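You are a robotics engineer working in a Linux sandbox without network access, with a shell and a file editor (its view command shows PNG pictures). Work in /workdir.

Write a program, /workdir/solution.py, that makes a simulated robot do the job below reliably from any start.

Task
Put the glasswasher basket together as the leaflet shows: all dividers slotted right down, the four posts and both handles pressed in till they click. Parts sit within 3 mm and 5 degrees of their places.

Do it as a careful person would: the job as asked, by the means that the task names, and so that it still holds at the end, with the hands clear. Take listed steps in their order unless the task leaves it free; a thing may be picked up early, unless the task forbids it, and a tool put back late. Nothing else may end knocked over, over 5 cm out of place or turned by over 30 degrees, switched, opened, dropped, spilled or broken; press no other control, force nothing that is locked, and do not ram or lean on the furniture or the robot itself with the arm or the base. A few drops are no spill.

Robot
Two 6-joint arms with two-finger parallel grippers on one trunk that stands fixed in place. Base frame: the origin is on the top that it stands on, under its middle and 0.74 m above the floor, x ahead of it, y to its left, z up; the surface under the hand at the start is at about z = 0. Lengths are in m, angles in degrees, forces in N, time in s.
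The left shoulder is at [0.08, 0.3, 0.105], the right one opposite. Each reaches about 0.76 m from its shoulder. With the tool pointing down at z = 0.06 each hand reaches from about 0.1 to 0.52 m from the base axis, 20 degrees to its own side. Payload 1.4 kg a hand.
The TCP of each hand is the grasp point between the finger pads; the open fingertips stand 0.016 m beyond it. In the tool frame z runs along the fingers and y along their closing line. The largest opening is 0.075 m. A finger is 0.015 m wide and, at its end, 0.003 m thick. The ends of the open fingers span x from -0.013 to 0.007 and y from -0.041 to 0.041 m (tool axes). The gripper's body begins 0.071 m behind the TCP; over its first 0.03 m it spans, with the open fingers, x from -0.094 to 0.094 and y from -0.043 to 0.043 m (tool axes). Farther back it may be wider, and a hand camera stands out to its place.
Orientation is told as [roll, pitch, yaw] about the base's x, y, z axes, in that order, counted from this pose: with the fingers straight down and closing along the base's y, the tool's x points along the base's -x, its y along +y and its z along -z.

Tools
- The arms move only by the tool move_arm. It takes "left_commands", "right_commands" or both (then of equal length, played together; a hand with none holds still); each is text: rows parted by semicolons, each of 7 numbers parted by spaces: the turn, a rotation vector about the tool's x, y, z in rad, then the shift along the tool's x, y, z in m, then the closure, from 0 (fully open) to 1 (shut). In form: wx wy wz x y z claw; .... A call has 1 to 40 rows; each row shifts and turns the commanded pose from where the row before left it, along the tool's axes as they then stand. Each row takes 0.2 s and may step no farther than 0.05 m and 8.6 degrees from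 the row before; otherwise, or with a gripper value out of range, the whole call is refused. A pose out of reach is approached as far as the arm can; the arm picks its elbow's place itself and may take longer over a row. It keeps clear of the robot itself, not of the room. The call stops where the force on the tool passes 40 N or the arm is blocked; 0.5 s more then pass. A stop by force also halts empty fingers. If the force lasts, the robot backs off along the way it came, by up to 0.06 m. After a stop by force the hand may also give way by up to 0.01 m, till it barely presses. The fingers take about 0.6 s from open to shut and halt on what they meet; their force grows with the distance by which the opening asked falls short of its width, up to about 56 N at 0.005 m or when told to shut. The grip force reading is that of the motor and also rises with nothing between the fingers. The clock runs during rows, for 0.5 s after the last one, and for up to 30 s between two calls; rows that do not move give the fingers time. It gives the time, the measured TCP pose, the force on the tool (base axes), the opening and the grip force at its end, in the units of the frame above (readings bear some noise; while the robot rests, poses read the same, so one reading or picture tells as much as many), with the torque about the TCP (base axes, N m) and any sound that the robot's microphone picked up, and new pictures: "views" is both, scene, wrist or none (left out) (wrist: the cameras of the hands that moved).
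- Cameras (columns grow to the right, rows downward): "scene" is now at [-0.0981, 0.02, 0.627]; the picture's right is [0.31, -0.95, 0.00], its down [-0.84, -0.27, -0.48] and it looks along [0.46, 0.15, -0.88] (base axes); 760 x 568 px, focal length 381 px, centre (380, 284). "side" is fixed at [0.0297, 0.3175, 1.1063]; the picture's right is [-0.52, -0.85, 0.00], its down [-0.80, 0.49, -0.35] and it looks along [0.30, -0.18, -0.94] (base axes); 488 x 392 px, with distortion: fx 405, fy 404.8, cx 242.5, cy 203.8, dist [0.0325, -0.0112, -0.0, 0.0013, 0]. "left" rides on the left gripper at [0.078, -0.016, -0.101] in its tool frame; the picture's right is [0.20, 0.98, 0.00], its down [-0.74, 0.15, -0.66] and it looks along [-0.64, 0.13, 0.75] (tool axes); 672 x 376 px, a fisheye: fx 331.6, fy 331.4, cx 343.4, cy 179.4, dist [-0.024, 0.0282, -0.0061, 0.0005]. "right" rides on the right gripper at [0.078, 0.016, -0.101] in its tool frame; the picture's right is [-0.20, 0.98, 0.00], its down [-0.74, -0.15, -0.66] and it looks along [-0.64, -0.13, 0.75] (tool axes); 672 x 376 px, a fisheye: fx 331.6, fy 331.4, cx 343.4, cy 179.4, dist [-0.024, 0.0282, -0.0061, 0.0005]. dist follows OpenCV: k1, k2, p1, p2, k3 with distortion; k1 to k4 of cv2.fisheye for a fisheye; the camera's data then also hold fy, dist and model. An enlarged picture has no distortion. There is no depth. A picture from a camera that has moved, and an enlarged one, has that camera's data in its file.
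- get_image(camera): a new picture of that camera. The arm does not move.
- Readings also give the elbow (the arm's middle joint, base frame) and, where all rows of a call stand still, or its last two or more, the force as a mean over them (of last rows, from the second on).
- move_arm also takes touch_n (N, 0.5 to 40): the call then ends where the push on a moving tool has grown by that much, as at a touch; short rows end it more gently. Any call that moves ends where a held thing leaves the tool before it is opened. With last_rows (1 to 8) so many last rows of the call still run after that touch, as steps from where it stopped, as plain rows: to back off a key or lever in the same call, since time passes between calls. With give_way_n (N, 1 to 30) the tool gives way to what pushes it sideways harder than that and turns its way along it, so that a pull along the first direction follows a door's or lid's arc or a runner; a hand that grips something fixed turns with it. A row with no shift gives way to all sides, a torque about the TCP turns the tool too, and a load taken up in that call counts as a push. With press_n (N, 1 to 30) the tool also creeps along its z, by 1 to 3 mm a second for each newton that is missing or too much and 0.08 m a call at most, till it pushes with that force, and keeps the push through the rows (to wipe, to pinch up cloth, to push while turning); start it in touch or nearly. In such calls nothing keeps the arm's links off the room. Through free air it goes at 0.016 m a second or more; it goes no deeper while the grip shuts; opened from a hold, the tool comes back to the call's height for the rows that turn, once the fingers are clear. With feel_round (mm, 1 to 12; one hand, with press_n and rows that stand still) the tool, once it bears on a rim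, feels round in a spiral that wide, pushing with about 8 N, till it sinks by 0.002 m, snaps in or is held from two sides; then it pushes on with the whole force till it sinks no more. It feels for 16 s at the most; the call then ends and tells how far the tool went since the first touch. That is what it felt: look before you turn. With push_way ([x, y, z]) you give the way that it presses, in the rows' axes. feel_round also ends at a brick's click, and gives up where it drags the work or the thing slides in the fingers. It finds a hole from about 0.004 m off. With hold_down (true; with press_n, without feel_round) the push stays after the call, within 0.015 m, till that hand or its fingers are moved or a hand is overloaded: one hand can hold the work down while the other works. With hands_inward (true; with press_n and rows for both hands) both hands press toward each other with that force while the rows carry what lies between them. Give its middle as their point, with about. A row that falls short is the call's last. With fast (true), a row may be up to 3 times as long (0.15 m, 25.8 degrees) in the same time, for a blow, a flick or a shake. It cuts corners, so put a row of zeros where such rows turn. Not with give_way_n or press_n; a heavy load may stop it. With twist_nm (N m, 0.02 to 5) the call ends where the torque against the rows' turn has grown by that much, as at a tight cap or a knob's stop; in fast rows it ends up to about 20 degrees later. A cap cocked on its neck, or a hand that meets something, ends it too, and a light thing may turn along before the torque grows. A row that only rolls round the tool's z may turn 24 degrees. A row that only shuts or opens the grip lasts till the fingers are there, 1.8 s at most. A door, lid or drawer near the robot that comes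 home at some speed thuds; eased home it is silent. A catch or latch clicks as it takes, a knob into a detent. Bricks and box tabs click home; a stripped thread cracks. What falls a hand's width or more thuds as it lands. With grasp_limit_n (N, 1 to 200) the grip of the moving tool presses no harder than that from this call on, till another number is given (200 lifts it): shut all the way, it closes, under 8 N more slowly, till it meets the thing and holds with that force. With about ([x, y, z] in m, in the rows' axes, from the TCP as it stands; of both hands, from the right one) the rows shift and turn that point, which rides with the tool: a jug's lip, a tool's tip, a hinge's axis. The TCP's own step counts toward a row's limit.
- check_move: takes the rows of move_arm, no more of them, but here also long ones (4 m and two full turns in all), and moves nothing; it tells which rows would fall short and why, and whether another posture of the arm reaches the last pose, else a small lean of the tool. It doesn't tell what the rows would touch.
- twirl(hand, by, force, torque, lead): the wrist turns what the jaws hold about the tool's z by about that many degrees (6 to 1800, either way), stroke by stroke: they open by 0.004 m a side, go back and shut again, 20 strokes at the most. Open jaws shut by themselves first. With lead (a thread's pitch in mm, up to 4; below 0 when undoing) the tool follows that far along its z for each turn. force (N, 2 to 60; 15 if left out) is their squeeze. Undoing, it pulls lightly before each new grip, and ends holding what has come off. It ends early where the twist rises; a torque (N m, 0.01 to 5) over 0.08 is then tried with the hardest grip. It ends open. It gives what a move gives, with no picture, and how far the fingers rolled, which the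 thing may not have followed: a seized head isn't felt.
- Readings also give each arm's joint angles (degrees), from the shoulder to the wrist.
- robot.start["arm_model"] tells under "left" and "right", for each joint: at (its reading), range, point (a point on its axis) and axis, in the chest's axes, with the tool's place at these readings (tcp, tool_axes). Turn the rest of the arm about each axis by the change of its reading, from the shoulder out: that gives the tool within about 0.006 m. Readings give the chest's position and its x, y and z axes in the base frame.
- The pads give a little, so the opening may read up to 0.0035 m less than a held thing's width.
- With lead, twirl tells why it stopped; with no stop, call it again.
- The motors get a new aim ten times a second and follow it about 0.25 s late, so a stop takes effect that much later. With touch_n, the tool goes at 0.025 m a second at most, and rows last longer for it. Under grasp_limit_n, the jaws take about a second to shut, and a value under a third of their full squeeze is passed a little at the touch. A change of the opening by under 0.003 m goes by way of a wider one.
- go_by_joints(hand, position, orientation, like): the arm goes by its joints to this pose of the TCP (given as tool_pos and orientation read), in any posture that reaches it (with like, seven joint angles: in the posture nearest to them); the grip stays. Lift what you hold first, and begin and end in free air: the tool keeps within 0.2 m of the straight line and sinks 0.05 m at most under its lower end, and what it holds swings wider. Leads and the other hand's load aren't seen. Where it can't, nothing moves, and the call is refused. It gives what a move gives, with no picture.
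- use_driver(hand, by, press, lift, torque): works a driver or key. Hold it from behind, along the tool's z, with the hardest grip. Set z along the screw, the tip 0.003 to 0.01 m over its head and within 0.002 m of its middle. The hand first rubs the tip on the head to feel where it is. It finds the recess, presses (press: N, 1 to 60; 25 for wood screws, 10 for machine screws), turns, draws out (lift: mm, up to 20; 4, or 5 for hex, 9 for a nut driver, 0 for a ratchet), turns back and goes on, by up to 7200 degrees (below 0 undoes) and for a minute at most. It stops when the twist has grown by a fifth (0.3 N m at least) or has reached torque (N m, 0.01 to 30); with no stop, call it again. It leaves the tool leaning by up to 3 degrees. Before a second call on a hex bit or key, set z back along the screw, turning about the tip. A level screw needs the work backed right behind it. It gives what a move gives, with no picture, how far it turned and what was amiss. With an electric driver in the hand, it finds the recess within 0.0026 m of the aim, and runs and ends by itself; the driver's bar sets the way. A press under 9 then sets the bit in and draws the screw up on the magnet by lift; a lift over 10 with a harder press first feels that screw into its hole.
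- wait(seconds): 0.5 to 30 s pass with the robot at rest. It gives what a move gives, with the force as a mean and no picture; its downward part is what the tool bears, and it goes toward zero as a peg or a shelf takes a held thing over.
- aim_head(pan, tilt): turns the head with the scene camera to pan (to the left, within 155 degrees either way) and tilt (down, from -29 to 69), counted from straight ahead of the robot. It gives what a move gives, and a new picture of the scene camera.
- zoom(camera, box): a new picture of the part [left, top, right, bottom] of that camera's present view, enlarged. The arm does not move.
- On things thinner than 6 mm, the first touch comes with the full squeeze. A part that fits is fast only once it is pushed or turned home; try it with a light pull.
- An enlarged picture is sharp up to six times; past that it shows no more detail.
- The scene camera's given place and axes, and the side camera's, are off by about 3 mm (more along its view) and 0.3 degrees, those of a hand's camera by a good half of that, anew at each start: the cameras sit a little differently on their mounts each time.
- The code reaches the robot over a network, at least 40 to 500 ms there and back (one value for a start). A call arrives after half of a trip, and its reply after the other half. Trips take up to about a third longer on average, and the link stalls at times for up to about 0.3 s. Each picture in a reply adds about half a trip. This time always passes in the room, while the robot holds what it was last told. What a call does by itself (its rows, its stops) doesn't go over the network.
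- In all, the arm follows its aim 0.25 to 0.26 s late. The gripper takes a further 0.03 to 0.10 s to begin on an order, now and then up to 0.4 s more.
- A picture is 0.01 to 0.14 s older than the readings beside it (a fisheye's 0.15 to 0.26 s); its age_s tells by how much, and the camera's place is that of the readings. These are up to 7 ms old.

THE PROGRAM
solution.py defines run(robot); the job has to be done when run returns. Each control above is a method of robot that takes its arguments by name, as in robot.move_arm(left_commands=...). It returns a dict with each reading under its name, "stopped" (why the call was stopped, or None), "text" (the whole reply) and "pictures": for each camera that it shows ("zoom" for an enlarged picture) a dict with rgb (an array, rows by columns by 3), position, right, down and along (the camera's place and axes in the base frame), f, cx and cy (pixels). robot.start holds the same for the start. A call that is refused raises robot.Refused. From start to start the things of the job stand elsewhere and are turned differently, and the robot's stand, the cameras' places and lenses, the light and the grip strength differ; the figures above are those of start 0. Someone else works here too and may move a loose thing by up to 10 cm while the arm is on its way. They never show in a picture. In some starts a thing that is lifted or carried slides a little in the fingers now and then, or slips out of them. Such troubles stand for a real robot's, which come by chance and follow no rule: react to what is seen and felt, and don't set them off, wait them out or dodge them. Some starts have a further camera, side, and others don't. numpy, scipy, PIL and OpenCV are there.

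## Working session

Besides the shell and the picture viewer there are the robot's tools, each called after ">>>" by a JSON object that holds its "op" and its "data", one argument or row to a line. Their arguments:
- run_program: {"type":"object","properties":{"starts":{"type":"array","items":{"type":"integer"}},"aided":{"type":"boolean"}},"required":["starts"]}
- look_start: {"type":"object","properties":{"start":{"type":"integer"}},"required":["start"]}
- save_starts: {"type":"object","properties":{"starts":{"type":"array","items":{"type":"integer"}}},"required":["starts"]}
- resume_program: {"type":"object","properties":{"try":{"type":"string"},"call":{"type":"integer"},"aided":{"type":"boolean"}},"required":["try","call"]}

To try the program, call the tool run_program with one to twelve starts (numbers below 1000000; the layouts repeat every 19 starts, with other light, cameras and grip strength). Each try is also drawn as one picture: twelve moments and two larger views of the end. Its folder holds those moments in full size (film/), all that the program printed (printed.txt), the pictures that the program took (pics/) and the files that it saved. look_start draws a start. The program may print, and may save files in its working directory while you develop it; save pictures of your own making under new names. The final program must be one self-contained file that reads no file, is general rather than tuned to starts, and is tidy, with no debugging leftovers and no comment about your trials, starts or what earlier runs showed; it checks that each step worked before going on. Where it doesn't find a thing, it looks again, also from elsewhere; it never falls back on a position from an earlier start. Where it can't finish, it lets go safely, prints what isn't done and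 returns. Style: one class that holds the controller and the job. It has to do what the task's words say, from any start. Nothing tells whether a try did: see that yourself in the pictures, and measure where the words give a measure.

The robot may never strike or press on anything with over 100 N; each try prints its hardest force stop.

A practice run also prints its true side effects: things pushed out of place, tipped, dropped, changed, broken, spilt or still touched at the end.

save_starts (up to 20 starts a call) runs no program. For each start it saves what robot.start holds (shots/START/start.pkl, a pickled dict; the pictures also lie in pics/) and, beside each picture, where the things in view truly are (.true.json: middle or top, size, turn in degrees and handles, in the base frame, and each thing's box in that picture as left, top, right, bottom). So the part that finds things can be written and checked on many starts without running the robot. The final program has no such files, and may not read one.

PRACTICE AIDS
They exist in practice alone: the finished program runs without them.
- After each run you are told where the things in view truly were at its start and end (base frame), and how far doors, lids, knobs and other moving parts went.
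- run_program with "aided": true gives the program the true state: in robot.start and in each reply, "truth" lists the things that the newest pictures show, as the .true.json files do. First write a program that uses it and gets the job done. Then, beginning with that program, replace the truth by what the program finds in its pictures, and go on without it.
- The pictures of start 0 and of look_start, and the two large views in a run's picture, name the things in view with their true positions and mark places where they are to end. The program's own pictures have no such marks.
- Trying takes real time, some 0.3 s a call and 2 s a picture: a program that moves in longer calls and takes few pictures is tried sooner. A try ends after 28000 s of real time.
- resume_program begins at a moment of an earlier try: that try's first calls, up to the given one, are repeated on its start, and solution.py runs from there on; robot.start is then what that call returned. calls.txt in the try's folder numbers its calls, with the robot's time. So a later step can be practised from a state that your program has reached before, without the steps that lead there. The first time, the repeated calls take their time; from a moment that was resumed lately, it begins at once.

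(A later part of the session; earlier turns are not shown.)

```bash
cd /workdir; cat src/f_steps.py; cat dev/debug.py; cat build.sh brief.sh show.sh
```

```text
    # ------------------------------------------------------------ steps

    def survey(self):
        """Finds the basket and the pans, and where the hands truly are."""
        unknown = (Record(boxes=np.array([(.4, 0, 0, .3, 1, .095)])), pose())
        self.fixtures.append(unknown)
        for arm in self.arms:
            self.park(arm)
        self.fixtures.pop()
        for pan in (0, 45, -45):
            self.aim_head(pan, 55)
            seen = self.find_basket()
            if seen is not None:
                self.aim_head(.7 * np.arctan2(seen[1, 3], seen[0, 3]) / DEG, 55)
                seen = self.find_basket()
            if seen is not None:
                break
        else:
            raise RuntimeError('the basket is not in sight')
        self.level_camera(seen)
        for pan in self.pans:
            self.find_pan(pan)
        self.fence_off_leaflet()
        for arm in self.arms:
            self.calibrate(arm)
            self.park(arm)

    def fence_off_leaflet(self):
        """The leaflet leans close behind the basket, between the pans."""
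        middle = self.basket[:3, 3]
        side = unit(self.pans[0].pose[:3, 3] - self.pans[1].pose[:3, 3])
        ahead = np.cross(side, Z) * np.sign(np.cross(side, Z) @ middle)
        depth = ((corners_of([(BASKET, self.basket)]) - middle) @ ahead).max() + .02
        foot = frame(middle + depth * ahead, [ahead, np.cross(Z, ahead), Z])
        self.fixtures.append((Record(boxes=np.array([(.05, 0, .14, .05, .21, .14)])),
                              foot @ pose(turn=18 * DEG * Y)))

    def calibrate(self, arm):
        middle = self.basket[:3, 3]
        toward = unit((middle - arm.points[0]) * (1, 1, 0))
        heading = pose(turn=np.arctan2(toward[1], toward[0]) * Z)
        choices = np.array(list(product((.08, .12, .16, .2), (10, 20, 30))))
        tools = np.array([pose(middle - short * toward + .16 * Z) @ heading @ pose(turn=-tilt * DEG * Y) @ HAND_DOWN
                          for short, tilt in choices])
        costs = self.stance_costs(arm, tools, FULL_OPENING, lambda T: raised(T, -.02), self.things())
        for index in np.argsort(costs + choices @ (10, .05))[:3]:
            self.travel(arm, tools[index])
            try:
                self.locate_hand(arm, self.assembly(), self.basket)
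                return
            except RuntimeError as trouble:
                print(trouble)
        raise RuntimeError('the ' + arm.side + ' hand cannot be located')

    def close_on(self, arm, kind, where):
        grip = inv(where) @ self.tool(arm)
        self.set_opening(arm, 0)
        if not self.holds(arm, kind):
            raise RuntimeError('the fingers missed the ' + kind.name)
        arm.load = Record(kind=kind, grip=grip)

    def fetch(self, kind, places):
        """Takes a part that stands loose, or else one from its pan; gives the plan for it."""
        pan = next(pan for pan, stock in zip(self.pans, STOCKS) if any(each is kind for each, _ in stock))
        if self.loose:
            stock, where, group = self.loose, pose(), self.loose + placed(self.basket, self.assembly())
            things, lift = [], kind.entry + .012
        else:
            self.find_pan(pan)
            stock, where, group = pan.parts, pan.pose, pan.parts + pan.racks
            things, lift = placed(self.basket, self.assembly()), .03
        sources = [T for each, T in self.loose + placed(pan.pose, pan.parts) if each is kind]
        plan = self.plan(kind, sources, places, 0 if self.loose else None)
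        arm, tool = plan.arm, plan.pose @ plan.grip
        top = corners_of([(kind, plan.pose)])[:, 2].max()
        arm.opening = max(kind.thickness + .016, .028)
        self.travel(arm, over(tool, top))
        for station in (over(tool, top - .018), tool):
            self.locate_hand(arm, group, where, things)
            self.settle(arm, station)
        self.close_on(arm, kind, plan.pose)
        del stock[[i for i, (each, _) in enumerate(stock) if each is kind][plan.source]]
        arm.load.place, arm.load.goal = plan.place, plan.goal
        self.glide(arm, raised(arm.command, lift), step=.008)
        return arm

    def come_down(self, arm, command, drop, sway):
        """Reaches a pose from above with every joint turning the same way each time."""
        above = raised(command, drop)
        aside = tool_at(arm, joints_for(arm, above) + sway)
        self.glide(arm, raised(arm.command, above[2, 3] - arm.command[2, 3]), aside, aside, above, above,
                   *between(above, command, .005), step=.008, rest=3)

    def miss(self, arm, local, height=None, share=1):
        """Looks where the held part is.  Gives how far its ends are from their places, and the
        command that takes away a share of the miss and, if wanted, brings it to a height."""
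        kind = arm.load.kind
        seen = self.sight_load(arm, .7, 1)
        goal = self.basket @ local
        off = inv(goal) @ seen
        rise = 0 if height is None else height - off[2, 3]
        wanted = goal @ pose(off[:3, 3] * (1 - share, 1 - share, 1) + share * rise * Z, (1 - share) * turn_of(off))
        command = corrected(arm, wanted @ inv(seen) @ corrected(arm, arm.command), -1)
        ends = apply(off, kind.ends) - kind.ends
        self.note('align', ends, turn_of(off) / DEG / 1000)
        return ends, np.linalg.norm(off[:2, 2]), command

    def note(self, *values):
        pass

    def height(self, arm, local):
        return (self.tool(arm) @ inv(arm.load.grip) - self.basket @ local)[2, 3]

    def enter(self, arm, local):
        """Brings the held part close over its place, then tries it lightly till it goes in."""
        kind = arm.load.kind
        q = joints_for(arm, arm.command)
        rise = q - joints_for(arm, raised(arm.command, -.018))
        sway = np.sign(rise) * np.maximum(np.array([1.2, 2, 2, 2, 2, 2.5]) * DEG - np.abs(rise), 0)
        self.sight_load(arm)
        command = corrected(arm, raised(self.basket @ local, kind.entry + .01) @ arm.load.grip, -1)
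        for share in (1, .8, .6, .6, .6):
            self.come_down(arm, command, HOVER - .005, sway)
            ends, lean, command = self.miss(arm, local, kind.entry + .005, share)
            if np.abs(ends[:, :2]).max() < 2.2 * MM and np.ptp(ends[:, 2]) < 3 * MM and lean < 1.5 * DEG:
                break
        command = raised(command, -.014)
        for _ in range(10):
            self.come_down(arm, command, HOVER + .009, sway)
            ends, _, command = self.miss(arm, local, share=.8)
            if ends[:, 2].max() < kind.entry - .0035:
                return
        raise RuntimeError('the ' + kind.name + ' does not go in')

    def slot_down(self, arm, local):
        """Lowers a divider in its channels; where its slots meet others, it may need a shove."""
        self.glide(arm, raised(arm.command, .04 - self.height(arm, local)), step=.005)
        command = self.miss(arm, local, share=.8)[2]
        self.glide(arm, command, raised(command, .02 - self.height(arm, local)), step=.003)
        lengthwise = (self.basket @ local)[:3, 0]
        for shove in (.004, -.004, .007, -.007):
            if self.height(arm, local) > .027:
                self.note('shove', self.height(arm, local))
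                self.glide(arm, pose(shove * lengthwise) @ arm.command, arm.command, step=.002)
        for _ in range(3):
            if self.height(arm, local) <= .027:
                self.glide(arm, raised(arm.command, -.004 - self.height(arm, local)), step=.004)
            ends = self.miss(arm, local)[0]
            if ends[:, 2].max() < .003 or self.lag(arm) > .02:
                break
        if ends[:, 2].max() > .006:
            raise RuntimeError('the ' + arm.load.kind.name + ' sticks')

    def press_home(self, arm, local):
        """Pushes a handle or a post down, harder and harder, till it snaps in."""
        self.snapped = False
        self.glide(arm, raised(arm.command, -self.height(arm, local)), step=.003)
        while not self.snapped:
            if self.state[arm.side + '_force'][2] > 24 or self.lag(arm) > .05:
                raise RuntimeError('the ' + arm.load.kind.name + ' does not snap in')
            self.glide(arm, raised(arm.command, -.004), step=.003, rest=1)

    def release(self, arm):
        kind = arm.load.kind
        self.glide(arm, self.reading(arm))
        arm.load = None
        self.set_opening(arm, kind.thickness + .012)
        self.glide(arm, raised(arm.command, .04))

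    def inspect(self, kind, place):
        """Measures a part that was let go in its place; gives its pose and whether it sits."""
        view = self.scene_view(corners_of([(BASKET, self.basket), (kind, raised(self.basket @ place, .04))]))
        self.check_basket(view)
        view.things = placed(self.basket, [each for each in self.assembly() if each[1] is not place])
        goal = self.basket @ place
        result = fit([(kind, pose())], view, goal, (1, .5, .3), (1, .5, 1.5), enough=.6)
        ends = apply(inv(goal) @ result.pose, kind.ends) - kind.ends
        self.note('align', 'inspect', kind.name, ends, result.quality)
        return result.pose, result.quality > .5 and np.abs(ends).max() < .004

    def install(self, arm, places):
        kind, place = arm.load.kind, arm.load.place
        options = [(*self.fitting_costs(arm, kind, each, arm.load.grip[None]), each) for each in places]
        _, (goal,), place = min(options, key=lambda option: option[0][0] + 10 * (option[2] is not place))
        final = place is arm.load.goal or len(places) == 1
        local = inv(self.basket) @ goal
        self.travel(arm, raised(goal, kind.entry + HOVER) @ arm.load.grip)
        self.enter(arm, local)
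        if not kind.pins:
            self.slot_down(arm, local)
        elif final:
            self.press_home(arm, local)
        else:
            self.glide(arm, raised(arm.command, .002 - self.height(arm, local)), step=.003)
        self.release(arm)
        self.loose.append((kind, self.basket @ place))
        self.park(arm)
        where, sits = self.inspect(*self.loose.pop()[:1], place)
        if final and (sits or kind.pins):
            self.seated.append((kind, place))
            return
        self.loose.append((kind, where))
        if final:
            raise RuntimeError('the ' + kind.name + ' is not right down')

    def recover(self):
        """Gets the hands clear after a step has failed and finds the basket anew."""
        for arm in self.arms:
            if arm.load and not self.holds(arm, arm.load.kind):
                raise RuntimeError('the ' + arm.load.kind.name + ' is lost')
            if not arm.load and arm.opening == 0:
                self.set_opening(arm, .035)
            if self.tool(arm)[2, 3] < .15:
                self.glide(arm, raised(self.reading(arm), .01), raised(self.reading(arm), .06))
            if not arm.load:
                self.park(arm)
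        if not self.check_basket(self.scene_view(corners_of([(BASKET, self.basket)]))):
            seen = self.find_basket()
            if seen is not None:
                self.basket = on_table(seen)

    def run(self):
        self.survey()
        troubles = 0
        for kind, places in STEPS:
            while True:
                places = [place for place in places if not any(place is taken for _, taken in self.seated)]
                if not places:
                    break
                try:
                    self.install(next((arm for arm in self.arms if arm.load), None) or self.fetch(kind, places), places)
                    troubles = 0
                except RuntimeError as trouble:
                    print(trouble)
                    self.note('TROUBLE', trouble)
                    troubles += 1
                    if troubles > 2:
                        raise
                    self.recover()


def run(robot):
    BasketAssembly(robot).run()


# ================================================================ debug
import time, pickle, traceback, os, sys
np.set_printoptions(precision=2, suppress=True, linewidth=220)
LOG = open('log.txt', 'w', buffering=1)
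def say(*a): print(*a, file=LOG)
def overlay(view, m, T):
    im = cv2.resize(np.uint8(np.clip(view.image[:, :, ::-1], 0, 255)), None, fx=1.5, fy=1.5, interpolation=cv2.INTER_CUBIC)
    for u, f, e in zip(project(view, apply(T, m.points))[0], m.found, m.error):
        if np.abs(u).max() < 5000:
            cv2.circle(im, tuple(int(a) for a in ((u + .5) * 1.5 - .5) * 16), 18, (0, 255, 0) if f and abs(e) < 1 else (0, 255, 255) if f else (255, 0, 255), -1, cv2.LINE_AA, 4)
    return im
_solve, COUNT = solve, [0]
os.makedirs('fits', exist_ok=True)
def solve(sightings, doubts, enough=.75, tries=4):
    t = time.process_time(); r = _solve(sightings, doubts, enough, tries); group = sightings[0][0]
    if doubts[0].sigma[0] < .11 * DEG and r.quality > .55: return r
    COUNT[0] += 1
    say('   fit %d %s q=%.2f %s %s' % (COUNT[0], group[0][0].name[:6], r.quality, r.shares, [int(m.telling.sum()) for m in r.matches]), *[np.round(np.r_[x[:3] / DEG, x[3:] / MM], 1) for x in r.state], 'cpu %.2f' % (time.process_time() - t))
    index = lambda k: next((i for i, x in enumerate(SHAPES) if x is k), None)
    names = lambda g: [(index(k), T) for k, T in g if index(k) is not None]
    pickle.dump(dict(doubts=[vars(d) for d in doubts], enough=enough, tries=tries, places=r.places, quality=r.quality, state=r.state,
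        sightings=[(names(g), T, dict(call=v.call, gain=v.gain, pose=v.pose, focal=v.focal, centre=v.centre, things=names(v.things), balls=np.float32(v.balls)), n) for g, T, v, n in sightings]), open('fits/%03d.pkl' % COUNT[0], 'wb'))
    return r
SHAPES = [BASKET, LONG, CROSS, HANDLE, POST] + [k for r in RACKS for k, _ in r]
class Spy:
    def __init__(s, robot): s.robot = robot; s.start = robot.start; s.Refused = robot.Refused; s.n = 0; s.pics = 0
    def __getattr__(s, name):
        def call(**k):
            r = getattr(s.robot, name)(**k); s.n += 1; s.last = r; return r
        return call
def desc(g): return '(%d,%d,%d)' % (round(g[0, 3] * 1e3), round(g[2, 3] * 1e3), round(np.degrees(np.arccos(min(1, -g[2, 2])))))
class Debug(BasketAssembly):
    def __init__(s, robot): super().__init__(Spy(robot)); s.moves = []
    def note(s, *v): say(' *', *[np.round(a * 1e3, 1).tolist() if isinstance(a, np.ndarray) and v[0] == 'align' else round(float(a), 4) if isinstance(a, float) else a for a in v])
    def view(s, camera, picture, correction):
        v = super().view(camera, picture, correction); v.call = s.robot.n; v.gain = s.gains[camera]; return v
    def play(s, arm, commands, rest=2, **o):
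        commands = list(commands); want = commands[-1] if commands else arm.command
        try: return super().play(arm, commands, rest, **o)
        finally: s.played(arm, commands, want, o)
    def played(s, arm, commands, want, o):
        st = s.state; M = s.reading(arm); h = arm.side
        extra = [l for l in st['text'].split('\n') if 'reach' in l or not l.startswith(('left', 'right', 'chest', 'head', 'time_s'))]
        say('  #%d %s t=%.0f n=%d p %s lag %s %s F %s w %.4f q %s' % (s.robot.n, h[0], st['time_s'], len(commands), M[:3, 3] * 1e3, (want - M)[:3, 3] * 1e3, turn_of(want @ inv(M)) / DEG, st[h + '_force'], st[h + '_gripper_width'], np.round(s.joints(arm) / DEG)), o or '', extra or '')
        s.moves.append((s.robot.n, h, want, {k: v for k, v in st.items() if k != 'pictures'}))
def traced(name):
    def f(s, *a, **k):
        if name not in ('learn_hand', 'route', 'plan'): say(name, '#%d' % s.robot.n, *[getattr(x, 'name', getattr(x, 'side', '')) or (x[:3, 3] * 1e3 if isinstance(x, np.ndarray) and x.shape == (4, 4) else '') for x in a])
        t = time.process_time()
        if name in ('fetch', 'enter', 'recover'): s.snapshot()
        r = getattr(BasketAssembly, name)(s, *a, **k)
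        if name == 'plan': say('  plan', r.arm.side, desc(r.grip), 'cost %.1f' % r.cost, r.pose[:3, 3] * 1e3, 'to', r.place[:3, 3] * 1e3, 'RELAY' * (r.goal is not r.place), 'cpu %.1f' % (time.process_time() - t))
        if name == 'learn_hand': say('  hand', a[0].twist / DEG, a[0].offset * 1e3)
        if name == 'route' and time.process_time() - t > 2: say('  route cpu %.1f' % (time.process_time() - t))
        return r
    return f
for _n in 'survey install fetch plan enter slot_down press_home get_in_step release inspect park learn_hand route calibrate recover'.split():
    if hasattr(BasketAssembly, _n): setattr(Debug, _n, traced(_n))
KINDS = {k.name: k for k in (BASKET, LONG, CROSS, HANDLE, POST)}
PLACES = [p for _, ps in STEPS for p in ps]
class _P(pickle.Pickler):
    def persistent_id(s, o): return next((str(i) for i, k in enumerate(SHAPES + PLACES) if k is o), None)
class _U(pickle.Unpickler):
    def persistent_load(s, n): return (SHAPES + PLACES)[int(n)]
def snapshot(s):
    d = {k: v for k, v in s.__dict__.items() if k not in ('robot', 'moves', 'state', 'pictures', 'pairings')}
    d['pictures'] = {c: {**p, 'rgb': p['rgb'].shape} for c, p in s.pictures.items()}
    _P(open('fits/state%04d.pkl' % s.robot.n, 'wb')).dump(d)
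def restore(robot, run, call):
    s = Debug.__new__(Debug); s.__dict__.update(_U(open('/workdir/runs/%s/fits/state%04d.pkl' % (run, call), 'rb')).load())
    for p in s.pictures.values(): p['rgb'] = np.zeros(p['rgb'], np.uint8)
    s.robot = Spy(robot); s.robot.n = call; s.moves = []; s.pairings = {}; s.state = s.robot.wait(seconds=.5); return s
Debug.snapshot = snapshot
def guarded(job, f):
    t = time.time()
    try: f()
    except Exception as e: say(traceback.format_exc()); print('ERR', repr(e)[:200])
    say('cpu %.0f real %.0f' % (time.process_time(), time.time() - t)); print('seated', len(job.seated)); pickle.dump(job.moves, open('moves.pkl', 'wb'))
def run(robot):
    job = Debug(robot); guarded(job, job.run)
def shot(name, view): cv2.imwrite(name + '.jpg', np.uint8(np.clip(view.image[:, :, ::-1], 0, 255)), [1, 90])
#!/bin/bash
# build.sh [debug|final]: joins the sources into core.py and writes solution.py
cd /workdir; cat src/[a-z]_*.py > dev/core.py
if [ "$1" = final ]; then cp dev/core.py solution.py; elif [ -n "$1" ]; then cat dev/core.py dev/debug.py > solution.py; [ -f "dev/$1.py" ] && [ "$1" != debug ] && cat "dev/$1.py" >> solution.py; fi; true
#!/bin/bash
# brief.sh log : only plans, notes and poor fits
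awk '/^ *fit/{split($0,a,"q="); if (a[2]+0<'${Q:-0.7}') print; next} /^ *(\*|plan)|^(recover|cpu|RuntimeError|[A-Za-z]*Error)|heard|stop/{print}' $1 | sed -E 's/ +/ /g; s/\[ /[/g; s/ \]/]/g; s/ cpu [0-9.]+//' | cut -c1-${W:-150}
#!/bin/bash
# show.sh log from-pattern count : compact log
grep -v -E '^(route|park|locate_hand|plan_fetch|fetch)|route cpu' $1 | sed -E 's/ +/ /g; s/\[ /[/g; s/ \]/]/g; s/ cpu [0-9.]+//' | cut -c1-${W:-190}
```

```bash
cd /workdir; ./brief.sh runs/014_start19/log.txt | tail -60; ls runs/014_start19 | head -30
```

```text
 fit 60 cross q=0.64 [0.44 0.67 0.82] [68, 88, 469] [0.9 0.2 -0.2 3.7 1.6 3.6] [0.1 0.1 -0.1 0.2 0.9 0.6]
 fit 62 cross q=0.67 [0.48 0.67 0.84] [73, 89, 467] [0. 0.1 -0.1 0.3 -0. 0.] [0.1 -0.1 -0.1 0.1 0.2 -0.3]
 * align [[-2.0, -1.9, 70.3], [-2.0, -2.0, 66.3]] [-1.3, 0.9, -0.0]
 * align [[-0.6, -0.0, 69.1], [-0.6, 0.5, 68.9]] [-0.0, 0.1, 0.1]
 * align [[-1.0, -0.9, 57.2], [-1.0, -0.1, 56.6]] [-0.0, 0.1, 0.2]
 * align [[-0.4, -0.8, 40.9], [-0.4, -0.2, 41.8]] [0.2, -0.2, 0.1]
 * align [[-0.5, 1.0, 2.2], [-0.5, 0.7, 4.9]] [1.9, -0.6, -0.0]
 * align [[-0.4, 2.6, -0.3], [-0.5, 2.6, 2.4]] [3.4, -0.6, 0.0]
 * align inspect cross divider [[-0.0, 0.7, 0.4], [-0.0, 0.4, 0.3]] 0.7191
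 plan left (0,53,20) cost 4.5 [317.84 -72.58 3.97] to [33.8 0. 6.]
 * align [[-0.7, 1.4, 76.3], [-0.7, 3.0, 74.1]] [0.9, 0.5, 0.4]
 * align [[0.0, 1.2, 69.3], [0.0, 0.3, 70.3]] [-0.0, -0.2, -0.2]
 * align [[-0.6, 0.5, 58.2], [-0.6, -0.2, 58.5]] [-0.1, -0.1, -0.2]
 fit 87 cross q=0.69 [0.76 0.54 0.78] [45, 63, 754] [-0. -0. -0. -0.5 0.3 0.1] [0.1 -0. 0. 0.7 -0.3 -0.1]
 * align [[-0.7, 0.4, 40.5], [-0.7, -0.1, 41.7]] [-0.3, -0.3, -0.1]
 fit 89 cross q=0.66 [0.4 0.59 0.82] [20, 49, 598] [0.1 0. -0.1 -0.2 0.5 -0.2] [-2.2 -0.1 0.8 0.1 0.5 0.3]
 * align [[0.1, 2.4, -0.8], [0.1, 2.0, 1.9]] [1.9, -0.6, -0.1]
 * align inspect cross divider [[-0.1, 0.9, 1.3], [-0.1, 0.9, 1.4]] 0.8065
 plan left (0,53,30) cost 4.2 [314.42 -117.5 3.96] to [-33.8 0. 6.]
 * align [[-1.8, 2.9, 76.7], [-1.8, 3.2, 73.9]] [0.7, 0.7, 0.1]
 * align [[-0.4, -0.2, 70.7], [-0.4, 0.2, 70.0]] [0.2, 0.2, 0.1]
 * align [[-0.4, 0.0, 56.6], [-0.4, -0.0, 57.3]] [0.1, -0.2, -0.0]
 * align [[-0.3, 0.1, 39.8], [-0.3, -0.0, 41.8]] [0.0, -0.5, -0.0]
 * align [[1.0, 1.6, -1.7], [1.0, 0.5, 0.8]] [1.2, -0.6, -0.3]
 * align inspect cross divider [[-0.4, 0.2, -0.2], [-0.4, 0.0, -0.3]] 0.7957
 plan left (16,63,20) cost 3.0 [292.61 601.97 5.55] to [177. 0. 56.]
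 * align [[1.3, 1.7, 19.7], [1.3, 2.3, 18.3]] [1.0, 0.7, 0.3]
 * align [[0.3, 1.0, 22.6], [0.3, 1.5, 22.4]] [0.2, 0.1, 0.2]
 * align [[-0.1, -0.2, 7.7], [-0.1, -0.8, 7.7]] [-0.4, 0.0, -0.3]
 #264 l t=526 n=2 p [332.7 34.7 114.2] lag [-1.08 -1.74 -2.73] [-0.59 -0.18 -0.05] F [1.7, -3.7, 4.6] w 0.0131 q [47. 20. 83. 66. 106. 47.] ['heard: s
 * align inspect handle [[-0.1, 0.1, -0.7], [-0.1, -0.4, -0.8]] 0.9259
 plan left (0,63,30) cost 2.9 [460.45 630.15 5.53] to [-177. 0. 56.]
 * align [[-2.1, -0.6, 24.2], [-2.1, -0.8, 22.0]] [-0.8, 1.1, -0.1]
 * align [[-0.5, -0.3, 8.6], [-0.5, -0.3, 8.6]] [-0.0, 0.0, -0.0]
 #290 l t=576 n=2 p [294.2 377.5 108.8] lag [1.7 -0.02 -2.74] [0.03 -0.33 0.15] F [1.9, 2.5, 3.9] w 0.0130 q [-20. -22. 127. 48. 83. -16.] ['heard: sn
 * align inspect handle [[-0.3, 0.1, -0.5], [-0.3, 0.2, -0.5]] 0.9714
 plan right (0,76,40) cost 14.7 [496.85 -130.69 5.99] to [174. 131.5 56.] RELAY
 * align [[-2.0, -4.1, 18.1]] [-0.8, 1.1, 0.2]
 * align [[-0.9, 0.9, 21.0]] [0.3, 0.4, -0.2]
 * align [[0.4, 0.1, 11.5]] [0.1, -0.4, -0.2]
 #321 r t=640 n=1 p [448.4 38.9 129.] lag [0.5 1.5 2.9] [0.31 -0.21 -0.] F [-0.9, -0.7, -1.5] w 0.0184 q [46. 31. 70. 43. 110. 22.] ['heard: snap']
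 * align inspect post [[0.3, 0.0, -0.2]] 0.9278
 plan left (0,76,30) cost 5.1 [441.62 35.79 55.11] to [-174. -131.5 56.]
 #338 l t=680 n=22 p [287.5 411.9 282.4] lag [-122.85 -43.66 -123.02] [-15.35 36.75 3.87] F [6.2, 2.2, 0.0] w 0.0192 q [-27. -46. 120. 39. 90. 3.] ['t
 * TROUBLE stopped in row 23 (left hand): the arm was blocked (upper arm on something outside); the commanded pose is now the measured one
recover #338
 fit 148 basket q=0.02 [0.02] [1529] [0. 0. -0.2 -0.2 0.3 0.]
 fit 149 basket q=0.15 [0.15] [723] [-0.1 -0.1 -3.2 -13.8 -15.9 2.9]
 fit 150 basket q=0.15 [0.15] [510] [-0.1 0.4 -1.2 -3.9 4.4 -1.8]
 #344 l t=690 n=17 p [281.1 415.8 283.3] lag [-116.45 -47.56 -123.92] [-16.96 35.63 4.11] F [6.1, 1.0, 1.8] w 0.0192 q [-28. -46. 119. 40. 90. 1.] ['t
 * TROUBLE stopped in row 18 (left hand): the arm was blocked (upper arm on something outside); the commanded pose is now the measured one
recover #344
 fit 151 basket q=0.02 [0.02] [1516] [0. 0. 1.2 -2.3 -0.4 0.2]
 fit 152 basket q=0.17 [0.17] [723] [0. -0.3 -1.2 -10.4 -11.4 10.6]
 fit 153 basket q=0.15 [0.15] [478] [-0. 0.3 -0.5 3.1 3.8 4.2]
 #350 l t=699 n=12 p [280.7 416.5 283.2] lag [-116.05 -48.26 -123.82] [-17.13 34.58 4.28] F [4.9, 0.4, -1.1] w 0.0192 q [-28. -46. 118. 41. 91. 1.] ['
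 * TROUBLE stopped in row 13 (left hand): the arm was blocked (upper arm on something outside); the commanded pose is now the measured one
 raise RuntimeError(self.state['stopped'] or 'the ' + arm.side + ' arm fell short')
RuntimeError: stopped in row 13 (left hand): the arm was blocked (upper arm on something outside); the commanded pose is now the measured one
cpu 32 real 1422
calls.txt
film
film.png
fits
log.txt
moves.pkl
pics
printed.txt
solution.py
```

```bash
cd /workdir; W=220 ./show.sh runs/014_start19/log.txt | awk '/plan right \(0,76,40\)/{f=1} f' | head -60; cat runs/014_start19/printed.txt | tail; sed -n 315,345p runs/014_start19/calls.txt | cut -c1-200
```

```text
 plan right (0,76,40) cost 14.7 [496.85 -130.69 5.99] to [174. 131.5 56.] RELAY
 #297 r t=595 n=26 p [502.9 -151.1 145.3] lag [1.31 3.15 -5.44] [0.32 0.7 0.61] F [-3.7, -1.3, -1.2] w 0.0355 q [11. 36. 54. 76. 54. -72.] 
 fit 134 post q=0.84 [0.84] [335] [1.4 -0.9 -0.2 1.1 -6.1 -11.4]
 hand [2.82 -1.41 -1.63] [-3.14 -7.61 4.25]
 #299 r t=598 n=3 p [499.7 -139. 119.1] lag [0.05 2.97 -10.63] [0.2 1.06 0.4] F [-0.2, -1.6, 1.3] w 0.0355 q [12. 37. 58. 73. 54. -72.] 
 #300 r t=599 n=1 p [498.9 -139.5 112.5] lag [0.09 3.19 -8.79] [0.18 0.9 0.25] F [0.3, -0.2, 1.2] w 0.0355 q [12. 38. 59. 72. 54. -72.] 
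 fit 135 post q=0.77 [0.77] [357] [-0.1 -0. 0. -0.4 -0.7 0.5]
 hand [2.84 -1.34 -1.65] [-2.36 -7.01 4.17]
 #302 r t=602 n=4 p [500.2 -123.5 79.7] lag [-1.48 2.95 -10.6] [-0.28 0.85 -0.16] F [-0.8, -1.1, 0.8] w 0.0355 q [14. 38. 67. 63. 54. -70.] 
 #303 r t=604 n=1 p [498.2 -122.8 73.6] lag [-0.36 1.93 -6.15] [-0.31 0.31 -0.19] F [2.0, -0.1, 0.7] w 0.0355 q [15. 38. 68. 62. 55. -69.] 
 #304 r t=605 n=1 p [498.9 -122.9 73.5] lag [-0.31 1.32 -3.07] [-0.25 0.01 0.11] F [2.8, -0.2, 1.2] w 0.0355 q [15. 38. 68. 61. 55. -69.] 
 #305 r t=607 n=1 p [498.9 -123. 73.5] lag [-0.06 0.77 -0.01] [-0.23 -0.32 0.21] F [0.0, 0.0, 0.1] w 0.0355 q [15. 38. 68. 61. 55. -69.] 
 #306 r t=609 n=0 p [499.6 -122.9 72.3] lag [-0.72 0.67 1.21] [-0.22 -0.16 0.23] F [5.1, 0.3, 0.2] w 0.0184 q [15. 38. 69. 61. 55. -69.] 
 #307 r t=611 n=4 p [497.9 -123.5 96.6] lag [1.02 1.28 6.94] [-0.04 -0.57 0.23] F [-1.2, -0.3, -2.7] w 0.0184 q [15. 38. 63. 67. 55. -69.] 
install #307 right 
 #308 r t=618 n=28 p [451.6 37.4 163.1] lag [-0.65 3.26 9.18] [1.16 -1.34 -0.11] F [4.3, 4.3, 2.1] w 0.0184 q [45. 36. 53. 57. 110. 21.] 
enter #308 right [174. 131.5 56.]
 fit 136 basket q=0.77 [0.77] [465] [-0.1 0.2 0.1 0.2 0.7 -1.4]
 fit 137 post q=0.85 [0.94 0.75 0.84] [68, 104, 122] [1. 1.2 0.4 -3.5 -2. 0.3] [0.1 -0.9 -0. -0.8 1.1 -1.6]
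 hand [2.35 0.18 -1.99] [-4.34 -3.9 -5.15]
 #311 r t=623 n=9 p [449.8 37.6 147.1] lag [-0.33 2.86 7.89] [1.07 -0.8 -0.14] F [4.1, 3.6, 1.5] w 0.0184 q [45. 33. 62. 51. 109. 21.] 
 fit 138 basket q=0.76 [0.76] [465] [-0.1 0.1 -0. 0. 0. -1.6]
 fit 139 post q=0.81 [0.92 0.71 0.81] [71, 103, 118] [0.1 0.1 -0. 0.1 -0.1 -0.] [0. 0. -0. 0. -0.2 0.1]
 hand [2.27 0.28 -1.99] [-4.36 -4.05 -5.16]
 * align [[-2.0, -4.1, 18.1]] [-0.8, 1.1, 0.2]
 #314 r t=629 n=11 p [448.5 40.7 150.4] lag [0.5 2.72 7.57] [1.15 -1.11 0.02] F [4.1, 3.7, 1.9] w 0.0184 q [46. 32. 63. 49. 109. 22.] 
 fit 140 basket q=0.76 [0.76] [455] [-0.1 0.1 0. 0. 0. -1.6]
 fit 141 post q=0.84 [0.92 0.77 0.82] [71, 105, 123] [-0.1 -0. -0.1 -0.3 0.3 0.1] [-0.1 0.1 0.2 0.1 -0.1 0.5]
 hand [2.35 0.23 -1.92] [-4.19 -3.66 -5.06]
 * align [[-0.9, 0.9, 21.0]] [0.3, 0.4, -0.2]
 #317 r t=635 n=14 p [448.8 40.4 140.6] lag [0.62 2.72 3.35] [0.82 -0.62 0.22] F [3.2, 2.8, 1.3] w 0.0184 q [46. 31. 67. 45. 110. 22.] 
 fit 142 basket q=0.76 [0.76] [460] [-0.1 0.2 0. -0.1 -0. -1.5]
 fit 143 post q=0.83 [0.94 0.76 0.8] [52, 90, 121] [0. -0.2 -0.1 0. -0.4 -0.] [0.1 0.2 0. -0.3 0.2 -0.1]
 hand [2.26 0.1 -1.86] [-4.13 -4.02 -5.08]
 * align [[0.4, 0.1, 11.5]] [0.1, -0.4, -0.2]
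 #320 r t=638 n=4 p [448.9 40.4 131.9] lag [0.53 2.69 2.52] [0.89 -0.6 0.29] F [3.5, 2.4, 1.4] w 0.0184 q [46. 31. 69. 43. 110. 22.] 
release #320 right
 #321 r t=640 n=1 p [448.4 38.9 129.] lag [0.5 1.5 2.9] [0.31 -0.21 -0.] F [-0.9, -0.7, -1.5] w 0.0184 q [46. 31. 70. 43. 110. 22.] ['heard: snap']
 #322 r t=642 n=0 p [448. 39.3 129.1] lag [0.91 1.08 2.79] [0.39 -0.19 -0.04] F [0.8, -0.2, -0.5] w 0.0325 q [46. 31. 70. 43. 110. 22.] 
 #323 r t=644 n=4 p [447.6 38.8 175.8] lag [1.33 1.55 -3.92] [-0.4 0.49 -0.1] F [-2.2, -3.4, -1.7] w 0.0325 q [46. 32. 59. 53. 110. 21.] 
 #324 r t=649 n=19 p [307.3 -320.9 383.9] lag [1.05 -0.21 -0.05] [-0.21 -0.52 0.28] F [0.6, -0.4, 1.7] w 0.0325 q [-7. -44. 104. 41. 85. -3.] 
inspect #324 post [174. 131.5 56.]
 fit 144 basket q=0.84 [0.84] [1521] [0.1 0.1 -0.2 0.4 -1.3 -0.6]
 fit 145 post q=0.93 [0.93] [97] [-0.2 -0.4 -0. 0.3 0. -0.2]
 * align inspect post [[0.3, 0.0, -0.2]] 0.9278
 plan left (0,76,30) cost 5.1 [441.62 35.79 55.11] to [-174. -131.5 56.]
 #326 l t=656 n=17 p [435.8 43.7 187.1] lag [-1.06 -1.23 -3.57] [0.8 0.23 0.21] F [-3.4, 3.9, -2.7] w 0.0358 q [38. 34. 47. 78. 110. 37.] 
 fit 146 post q=0.81 [0.81] [264] [0.2 0.8 -1. -2.8 2.4 -1.2]
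 hand [-1.82 -2.06 1.66] [-3.65 -4.24 4.06]
 #328 l t=659 n=3 p [432.8 40. 153.9] lag [-0.91 -1.02 5.62] [-0.12 -1.29 0.11] F [3.9, -3.2, 2.4] w 0.0358 q [39. 33. 56. 72. 111. 38.] 
 #329 l t=660 n=1 p [432.7 39.3 160.4] lag [-0.78 -0.4 7.43] [-0.45 -1.35 0.22] F [2.7, -1.6, 2.0] w 0.0358 q [40. 32. 56. 71. 111. 38.] 
 #330 l t=662 n=1 p [433.2 39.1 162.8] lag [-1.09 0.22 6.95] [-0.32 -1.09 0.23] F [3.8, -3.7, 2.6] w 0.0358 q [39. 31. 57. 71. 111. 38.] 
 fit 147 post q=0.75 [0.75] [277] [-0.1 -0.1 -0. 1.1 -0.4 -0.2]
 hand [-1.69 -2.12 1.68] [-4.7 -4.67 3.69]
 #332 l t=665 n=4 p [446.1 40.1 137.2] lag [-0.01 0.82 -2.58] [0.03 0.28 -0.24] F [1.1, -2.7, 2.5] w 0.0358 q [38. 31. 63. 63. 111. 37.] 
 #333 l t=667 n=1 p [446.7 41.9 131.5] lag [-0.27 -0.32 -5.68] [0.27 0.92 -0.21] F [0.8, -1.6, 2.7] w 0.0358 q [38. 31. 64. 62. 111. 36.] 
 #334 l t=668 n=1 p [446.6 41.5 125.4] lag [-0.34 -0.65 -2.43] [-0.21 0.65 -0.22] F [-2.7, 2.0, -0.8] w 0.0358 q [38. 32. 64. 63. 111. 36.] 
 #335 l t=670 n=1 p [447.2 40.5 125.3] lag [-0.98 -0.12 -0.91] [-0.14 0.63 -0.13] F [-0.8, 0.2, -1.2] w 0.0358 q [38. 32. 64. 62. 111. 36.] 
 #336 l t=672 n=0 p [446.9 41.5 125.3] lag [-0.67 -1.13 -0.9] [-0.4 0.52 -0.17] F [-0.6, 0.4, -0.3] w 0.0181 q [38. 32. 64. 63. 111. 36.] 
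 #337 l t=674 n=4 p [443.6 39.9 131.] lag [2.64 0.47 21.4] [-0.71 -2.38 -0.35] F [-6.1, 3.8, -11.3] w 0.0181 q [38. 35. 57. 69. 109. 37.] 
stopped in row 23 (left hand): the arm was blocked (upper arm on something outside); the commanded pose is now the measured one
stopped in row 18 (left hand): the arm was blocked (upper arm on something outside); the commanded pose is now the measured one
stopped in row 13 (left hand): the arm was blocked (upper arm on something outside); the commanded pose is now the measured one
ERR RuntimeError('stopped in row 13 (left hand): the arm was blocked (upper arm on something outside); the commanded pose is now the measured one')
seated 8
315 629.1 s zoom
316 629.9 s zoom
317 634.6 s move_arm
318 635.0 s zoom
319 635.8 s zoom
320 638.3 s move_arm
321 639.9 s move_arm
322 642.0 s move_arm
323 644.2 s move_arm
324 649.4 s move_arm
325 649.9 s zoom
326 656.2 s move_arm
327 656.7 s zoom
328 659.0 s move_arm
329 660.5 s move_arm
330 662.2 s move_arm
331 662.7 s zoom
332 665.2 s move_arm
333 666.8 s move_arm
334 668.3 s move_arm
335 669.9 s move_arm
336 672.0 s move_arm
337 674.2 s move_arm
338 679.7 s move_arm
339 680.2 s zoom
340 681.4 s zoom
341 682.3 s zoom
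342 683.4 s zoom
343 685.3 s go_by_joints
344 689.7 s move_arm
345 690.2 s zoom
```

View /workdir/runs/014_start19/film.png

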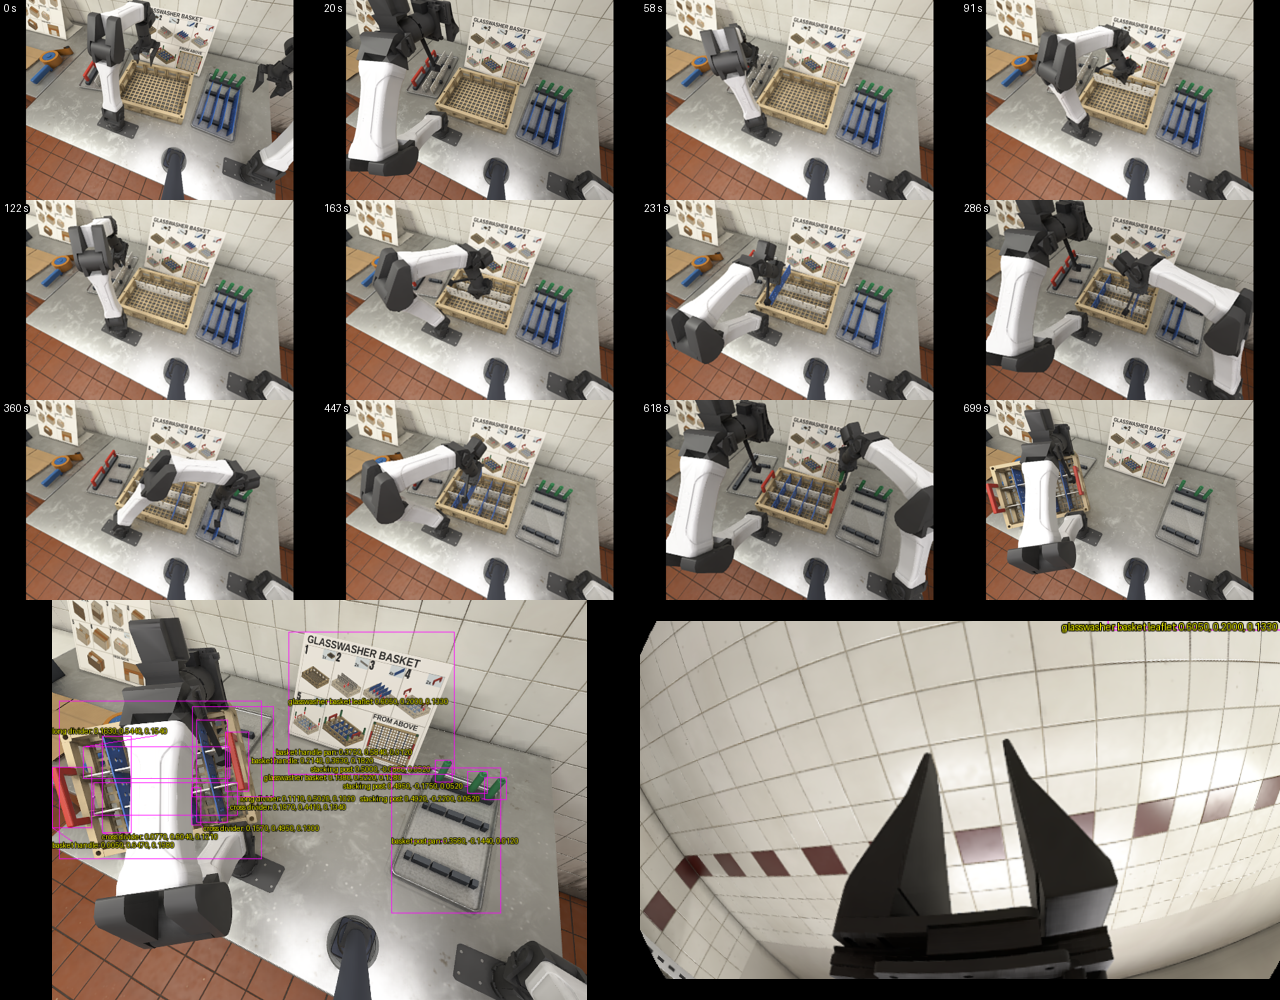

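```bash
cd /workdir; W=230 ./show.sh runs/014_start28/log.txt | tail -42
```

```text
RuntimeError: the left arm fell short

During handling of the above exception, another exception occurred:

Traceback (most recent call last):
 File "solution.py", line 1403, in guarded
 try: f()
 ~^^
 File "solution.py", line 1321, in run
 self.recover()
 ~~~~~~~~~~~~^^
 File "solution.py", line 1378, in f
 r = getattr(BasketAssembly, name)(s, *a, **k)
 File "solution.py", line 1296, in recover
 self.glide(arm, raised(self.reading(arm), .01), raised(self.reading(arm), .06))
 ~~~~~~~~~~^^^^^^^^^^^^^^^^^^^^^^^^^^^^^^^^^^^^^^^^^^^^^^^^^^^^^^^^^^^^^^^^^^^^^
 File "solution.py", line 805, in glide
 return self.play(arm, way, **options)
 ~~~~~~~~~^^^^^^^^^^^^^^^^^^^^^
 File "solution.py", line 1366, in play
 try: return super().play(arm, commands, rest, **o)
 ~~~~~~~~~~~~^^^^^^^^^^^^^^^^^^^^^^^^^^
 File "solution.py", line 771, in play
 self.get_in_step(arm)
 ~~~~~~~~~~~~~~~~^^^^^
 File "solution.py", line 1378, in f
 r = getattr(BasketAssembly, name)(s, *a, **k)
 File "solution.py", line 797, in get_in_step
 self.state = self.robot.go_by_joints(hand=arm.side, **{
 ~~~~~~~~~~~~~~~~~~~~~~~^^^^^^^^^^^^^^^^^^^
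 File "solution.py", line 1356, in call
 r = getattr(s.robot, name)(**k); s.n += 1; s.last = r; return r
Refused: it found no way there; nothing moved

cpu 26 real 1086
```

```bash
cd /workdir; W=200 ./show.sh runs/014_start37/log.txt | awk '/plan/{n++} n>=3' | grep -v -E 'basket q=0.[6-9]|^ hand' | head -70
```

```text
 plan left (-65,53,50) cost 9.8 [328.37 -179.12 4.] to [101.4 0. 6.]
 #97 l t=166 n=39 p [243.4 -171.2 106.9] lag [-0.26 -0.59 -4.57] [0.28 0.67 -0.19] F [0.9, 5.1, -3.1] w 0.0280 q [80. 45. 52. 69. 138. 73.] 
 fit 46 cross q=0.81 [0.81] [904] [-0.9 0.2 -0.8 4.2 -0.9 0.8]
 #99 l t=168 n=2 p [242.9 -170.6 77.9] lag [1.83 -0.8 5.63] [-0.91 0.18 -0.26] F [0.8, -6.0, 0.4] w 0.0280 q [79. 45. 58. 63. 137. 71.] 
 #100 l t=169 n=1 p [243.9 -171.3 85.2] lag [2.94 -0.24 7.51] [-1.1 -0.11 -0.05] F [-1.1, -5.4, 0.7] w 0.0280 q [79. 44. 58. 63. 137. 70.] 
 #101 l t=170 n=1 p [244.2 -171.5 86.6] lag [3.55 0.29 8.15] [-0.98 -0.25 0.07] F [-0.3, -3.3, 0.0] w 0.0280 q [79. 44. 58. 63. 137. 70.] 
 #102 l t=171 n=1 p [244.2 -170.8 88.] lag [4.25 0.03 7.8] [-0.83 -0.33 0.14] F [0.5, -3.2, 0.3] w 0.0280 q [79. 44. 59. 62. 137. 70.] 
 fit 47 cross q=0.75 [0.75] [796] [0.4 -0. 0.2 2.3 -0.8 -1.7]
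 #104 l t=173 n=3 p [268.6 -171.7 75.4] lag [2.96 0.28 -5.77] [0.09 0.26 -0.06] F [-0.6, -0.1, 0.7] w 0.0280 q [76. 44. 62. 56. 137. 67.] 
 #105 l t=175 n=2 p [267.8 -171.5 68.] lag [2.4 0.62 -10.7] [0.66 0.69 -0.25] F [-0.6, -0.9, 1.9] w 0.0280 q [77. 44. 63. 55. 137. 67.] 
 #106 l t=176 n=1 p [267. -170.1 60.] lag [2.69 -0.46 -7.11] [0.25 0.45 0.03] F [-1.2, 5.8, -0.3] w 0.0280 q [77. 45. 64. 54. 136. 67.] 
 #107 l t=177 n=1 p [267.6 -171.5 59.9] lag [2.21 0.22 -5.83] [0.24 0.49 0.03] F [-0.1, 1.8, 0.0] w 0.0280 q [76. 45. 63. 54. 136. 67.] 
 #108 l t=179 n=0 p [267.8 -171.6 59.6] lag [1.99 0.34 -5.55] [0.18 0.49 0.06] F [-0.9, 5.8, 0.1] w 0.0026 q [76. 45. 63. 55. 136. 67.] 
 #109 l t=181 n=4 p [268.5 -172. 86.9] lag [1.28 0.76 -2.86] [0.11 0.4 0.09] F [-0.7, 5.8, -2.0] w 0.0026 q [76. 45. 56. 61. 136. 67.] 
install #109 left 
 #110 l t=186 n=22 p [239.9 205.5 146.] lag [2.89 0.05 0.27] [-1.12 -0.92 0.45] F [0.5, -1.7, 0.9] w 0.0026 q [50. -40. 133. 55. 128. 44.] 
enter #110 left [101.4 0. 6.]
 fit 49 cross q=0.74 [1. 0.57 0.79] [25, 95, 616] [0.9 -0.1 -0.5 -1.4 0.6 -3.5] [-0.6 0.2 -0.6 1.6 -0. -1.]
 #113 l t=191 n=9 p [244.1 206.7 131.6] lag [2.76 -0.9 -1.04] [-0.43 -0.53 0.15] F [-0.8, -2.4, 1.5] w 0.0026 q [49. -41. 137. 51. 128. 42.] 
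 fit 51 cross q=0.72 [0.93 0.51 0.81] [28, 95, 595] [0. -0.2 -0.1 0.4 -0. -0.4] [0. -0.3 0. -0.3 -0. 0.1]
 * align [[-2.8, 1.3, 77.2], [-2.8, 0.6, 77.1]] [0.4, 0.0, -0.2]
 #116 l t=195 n=10 p [247.3 206.9 124.7] lag [2.41 -1.59 -0.29] [-0.49 -0.65 -0.01] F [0.7, -1.9, 0.9] w 0.0026 q [48. -41. 139. 48. 127. 42.] 
 fit 53 cross q=0.67 [0.74 0.54 0.77] [27, 96, 552] [0. 0.2 -0. -0.7 0.5 1.1] [-0.8 -0.1 -0.8 0.3 1.1 -0.6]
 * align [[0.9, 0.8, 70.6], [0.9, 6.5, 69.4]] [-0.1, 0.3, 1.3]
 #119 l t=199 n=11 p [246.3 203.2 125.4] lag [2.58 0.2 -0.42] [-0.58 -0.95 0.07] F [1.1, -1.1, 0.6] w 0.0026 q [49. -41. 139. 48. 127. 41.] 
 fit 55 cross q=0.69 [0.7 0.6 0.76] [27, 95, 583] [-0.2 0. -0.1 -0. 0.7 -0.] [0.1 0. -0.1 -0. -0.1 -0.]
 * align [[-0.6, -1.1, 71.6], [-0.6, 0.5, 69.8]] [-0.0, 0.4, 0.4]
 #122 l t=204 n=14 p [246.2 202.9 112.] lag [2.73 0.94 -1.11] [-0.38 -0.87 0.06] F [0.7, -0.5, 1.6] w 0.0026 q [49. -42. 142. 45. 127. 41.] 
 fit 57 cross q=0.68 [0.74 0.53 0.8] [31, 85, 501] [0.1 -0. 0. -0. -0.3 0.2] [0.8 0.1 1. -0.1 -0.9 0.3]
 * align [[0.0, -0.8, 57.6], [-0.0, -6.0, 56.8]] [0.0, 0.2, -1.2]
slot_down #124 left [101.4 0. 6.]
 #125 l t=207 n=4 p [246.1 203.4 94.2] lag [2.82 0.45 -0.54] [-0.51 -0.77 0.01] F [-0.4, -1.7, 1.9] w 0.0026 q [49. -42. 146. 41. 127. 41.] 
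 fit 59 cross q=0.77 [0.93 0.54 0.84] [30, 39, 333] [0.2 -0.2 0.2 0.2 0.1 1.] [0.3 0.1 0.7 0.4 -0.7 0.2]
 * align [[0.5, 0.4, 39.1], [0.4, -8.5, 38.7]] [0.5, 0.1, -2.1]
 #128 l t=210 n=8 p [247.2 203.4 83.4] lag [1.07 2.27 -8.78] [-0.11 -0.03 1.19] F [-4.2, 0.4, 8.4] w 0.0026 q [49. -42. 149. 38. 127. 42.] 
 * shove 0.029
 #129 l t=212 n=5 p [248.9 202.5 83.3] lag [-0.65 3.18 -8.69] [-0.01 0.28 1.45] F [-0.4, 1.4, 6.9] w 0.0026 q [49. -42. 150. 37. 127. 41.] 
 * shove 0.0293
 #130 l t=214 n=5 p [248.4 203.2 83.] lag [-0.16 2.49 -8.41] [-0.32 0.86 1.04] F [-2.2, 0.2, 4.6] w 0.0026 q [50. -42. 150. 37. 128. 42.] 
 * shove 0.0296
 #131 l t=217 n=8 p [250.6 202. 83.] lag [-2.38 3.7 -8.42] [-0.15 1.08 1.38] F [0.8, 1.0, 4.1] w 0.0026 q [49. -42. 150. 36. 128. 41.] 
 * shove 0.0298
 #132 l t=220 n=8 p [249. 202.2 82.] lag [-0.8 3.52 -7.44] [0.18 1.02 0.76] F [-1.5, -2.1, 2.5] w 0.0026 q [50. -42. 150. 36. 128. 42.] 
 fit 61 cross q=0.79 [0.9 0.67 0.75] [40, 24, 177] [0.2 0.3 -0. -0.8 -0.4 -1.4] [0.2 -0.1 0.7 0.6 0. -0.3]
 * align [[1.2, 0.1, 25.4], [0.9, -9.1, 32.7]] [-0.5, -1.7, -2.2]
 fit 63 cross q=0.80 [0.9 0.68 0.77] [40, 25, 175] [0. -0. 0. -0.1 -0. 0.5] [-0.1 -0. 0. 0.1 -0. -0.2]
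 * align [[1.4, 0.1, 25.3], [1.1, -9.1, 32.7]] [-0.5, -1.7, -2.2]
 fit 65 cross q=0.81 [0.9 0.67 0.81] [40, 24, 175] [-0. -0. 0. 0.1 0. -0.] [0. -0.1 0. 0.1 -0.1 -0.2]
 * align [[1.1, 0.2, 25.2], [0.8, -9.1, 33.0]] [-0.5, -1.8, -2.2]
 * TROUBLE the cross divider sticks
recover #138
 #139 l t=224 n=7 p [246.2 201.3 138.2] lag [2.8 0.9 3.8] [-0.45 -0.74 0.29] F [0.4, 2.7, -2.5] w 0.0026 q [50. -41. 136. 50. 129. 43.] 
install #140 left 
 #141 l t=226 n=4 p [245.7 204.2 143.5] lag [2.79 0.48 3.83] [-0.28 -0.12 0.76] F [-1.0, 1.5, -2.5] w 0.0026 q [50. -40. 134. 53. 129. 45.] 
enter #141 left [101.4 0. 6.]
 fit 68 cross q=0.71 [0.96 0.55 0.74] [26, 95, 593] [-0.3 -0.2 0.1 -1.8 0.2 -3.6] [-0.4 0.5 -1.6 -0.8 0.9 0.7]
 #144 l t=230 n=9 p [246.1 203.7 130.5] lag [3.1 -0.11 0.93] [-0.56 -0.67 -0.05] F [-1.0, -0.4, 0.6] w 0.0026 q [50. -39. 137. 51. 128. 43.] 
 fit 70 cross q=0.63 [0.58 0.54 0.74] [24, 95, 582] [0. -0.1 -0. -0.1 0.6 0.1] [-0.5 -0.1 -1. -0.2 1.1 -0.1]
 * align [[-3.2, 1.1, 75.8], [-3.2, 5.6, 73.8]] [0.2, 0.5, 1.0]
 #147 l t=234 n=10 p [249.1 201.9 126.2] lag [3.01 -0.15 0.92] [-0.66 -0.8 -0.06] F [0.5, -1.8, 1.0] w 0.0026 q [49. -40. 138. 48. 128. 42.] 
 fit 72 cross q=0.70 [0.96 0.52 0.74] [25, 96, 574] [-0.1 0.1 -0. -0.5 0.5 0.2] [0.7 0.2 0.7 0.2 -1. 0.3]
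 * align [[0.2, 0.5, 71.4], [0.2, -3.1, 69.6]] [0.2, 0.4, -0.8]
 #150 l t=239 n=11 p [248.1 201.9 127.2] lag [3.46 0.34 -0.07] [-0.54 -1.05 0.23] F [0.9, -0.6, 0.8] w 0.0026 q [49. -40. 138. 49. 128. 42.] 
 fit 74 cross q=0.68 [0.92 0.51 0.74] [25, 97, 569] [-0.1 0.1 -0. -0.1 0.3 0.1] [-0.1 -0.1 -0.1 0.1 0.1 0.]
 * align [[-0.5, 0.1, 72.3], [-0.5, -0.7, 70.8]] [-0.0, 0.3, -0.2]
 #153 l t=244 n=14 p [250.3 201.9 115.7] lag [1.37 0.41 -3.13] [-0.02 -0.2 0.33] F [-1.0, -2.0, 2.3] w 0.0026 q [49. -41. 142. 45. 128. 42.] 
 fit 76 cross q=0.65 [0.7 0.53 0.74] [33, 88, 527] [0.2 -0.1 0.1 0.1 -0.8 -0.2] [0.2 -0.1 0.2 -0.1 -0.2 -0.3]
 * align [[2.4, -1.2, 59.9], [2.4, -3.9, 63.4]] [-0.7, -0.8, -0.7]
 #156 l t=249 n=15 p [247.2 203.1 113.2] lag [2.99 0.1 0.07] [-0.73 -1. 0.05] F [0.2, -1.4, 2.3] w 0.0026 q [50. -39. 141. 47. 129. 44.] 
 fit 78 cross q=0.65 [0.5 0.56 0.8] [24, 84, 486] [-0. -0.1 -0. 0.1 0.4 0.6] [-0.9 0.2 -0.8 0.8 0.9 -0.3]
```

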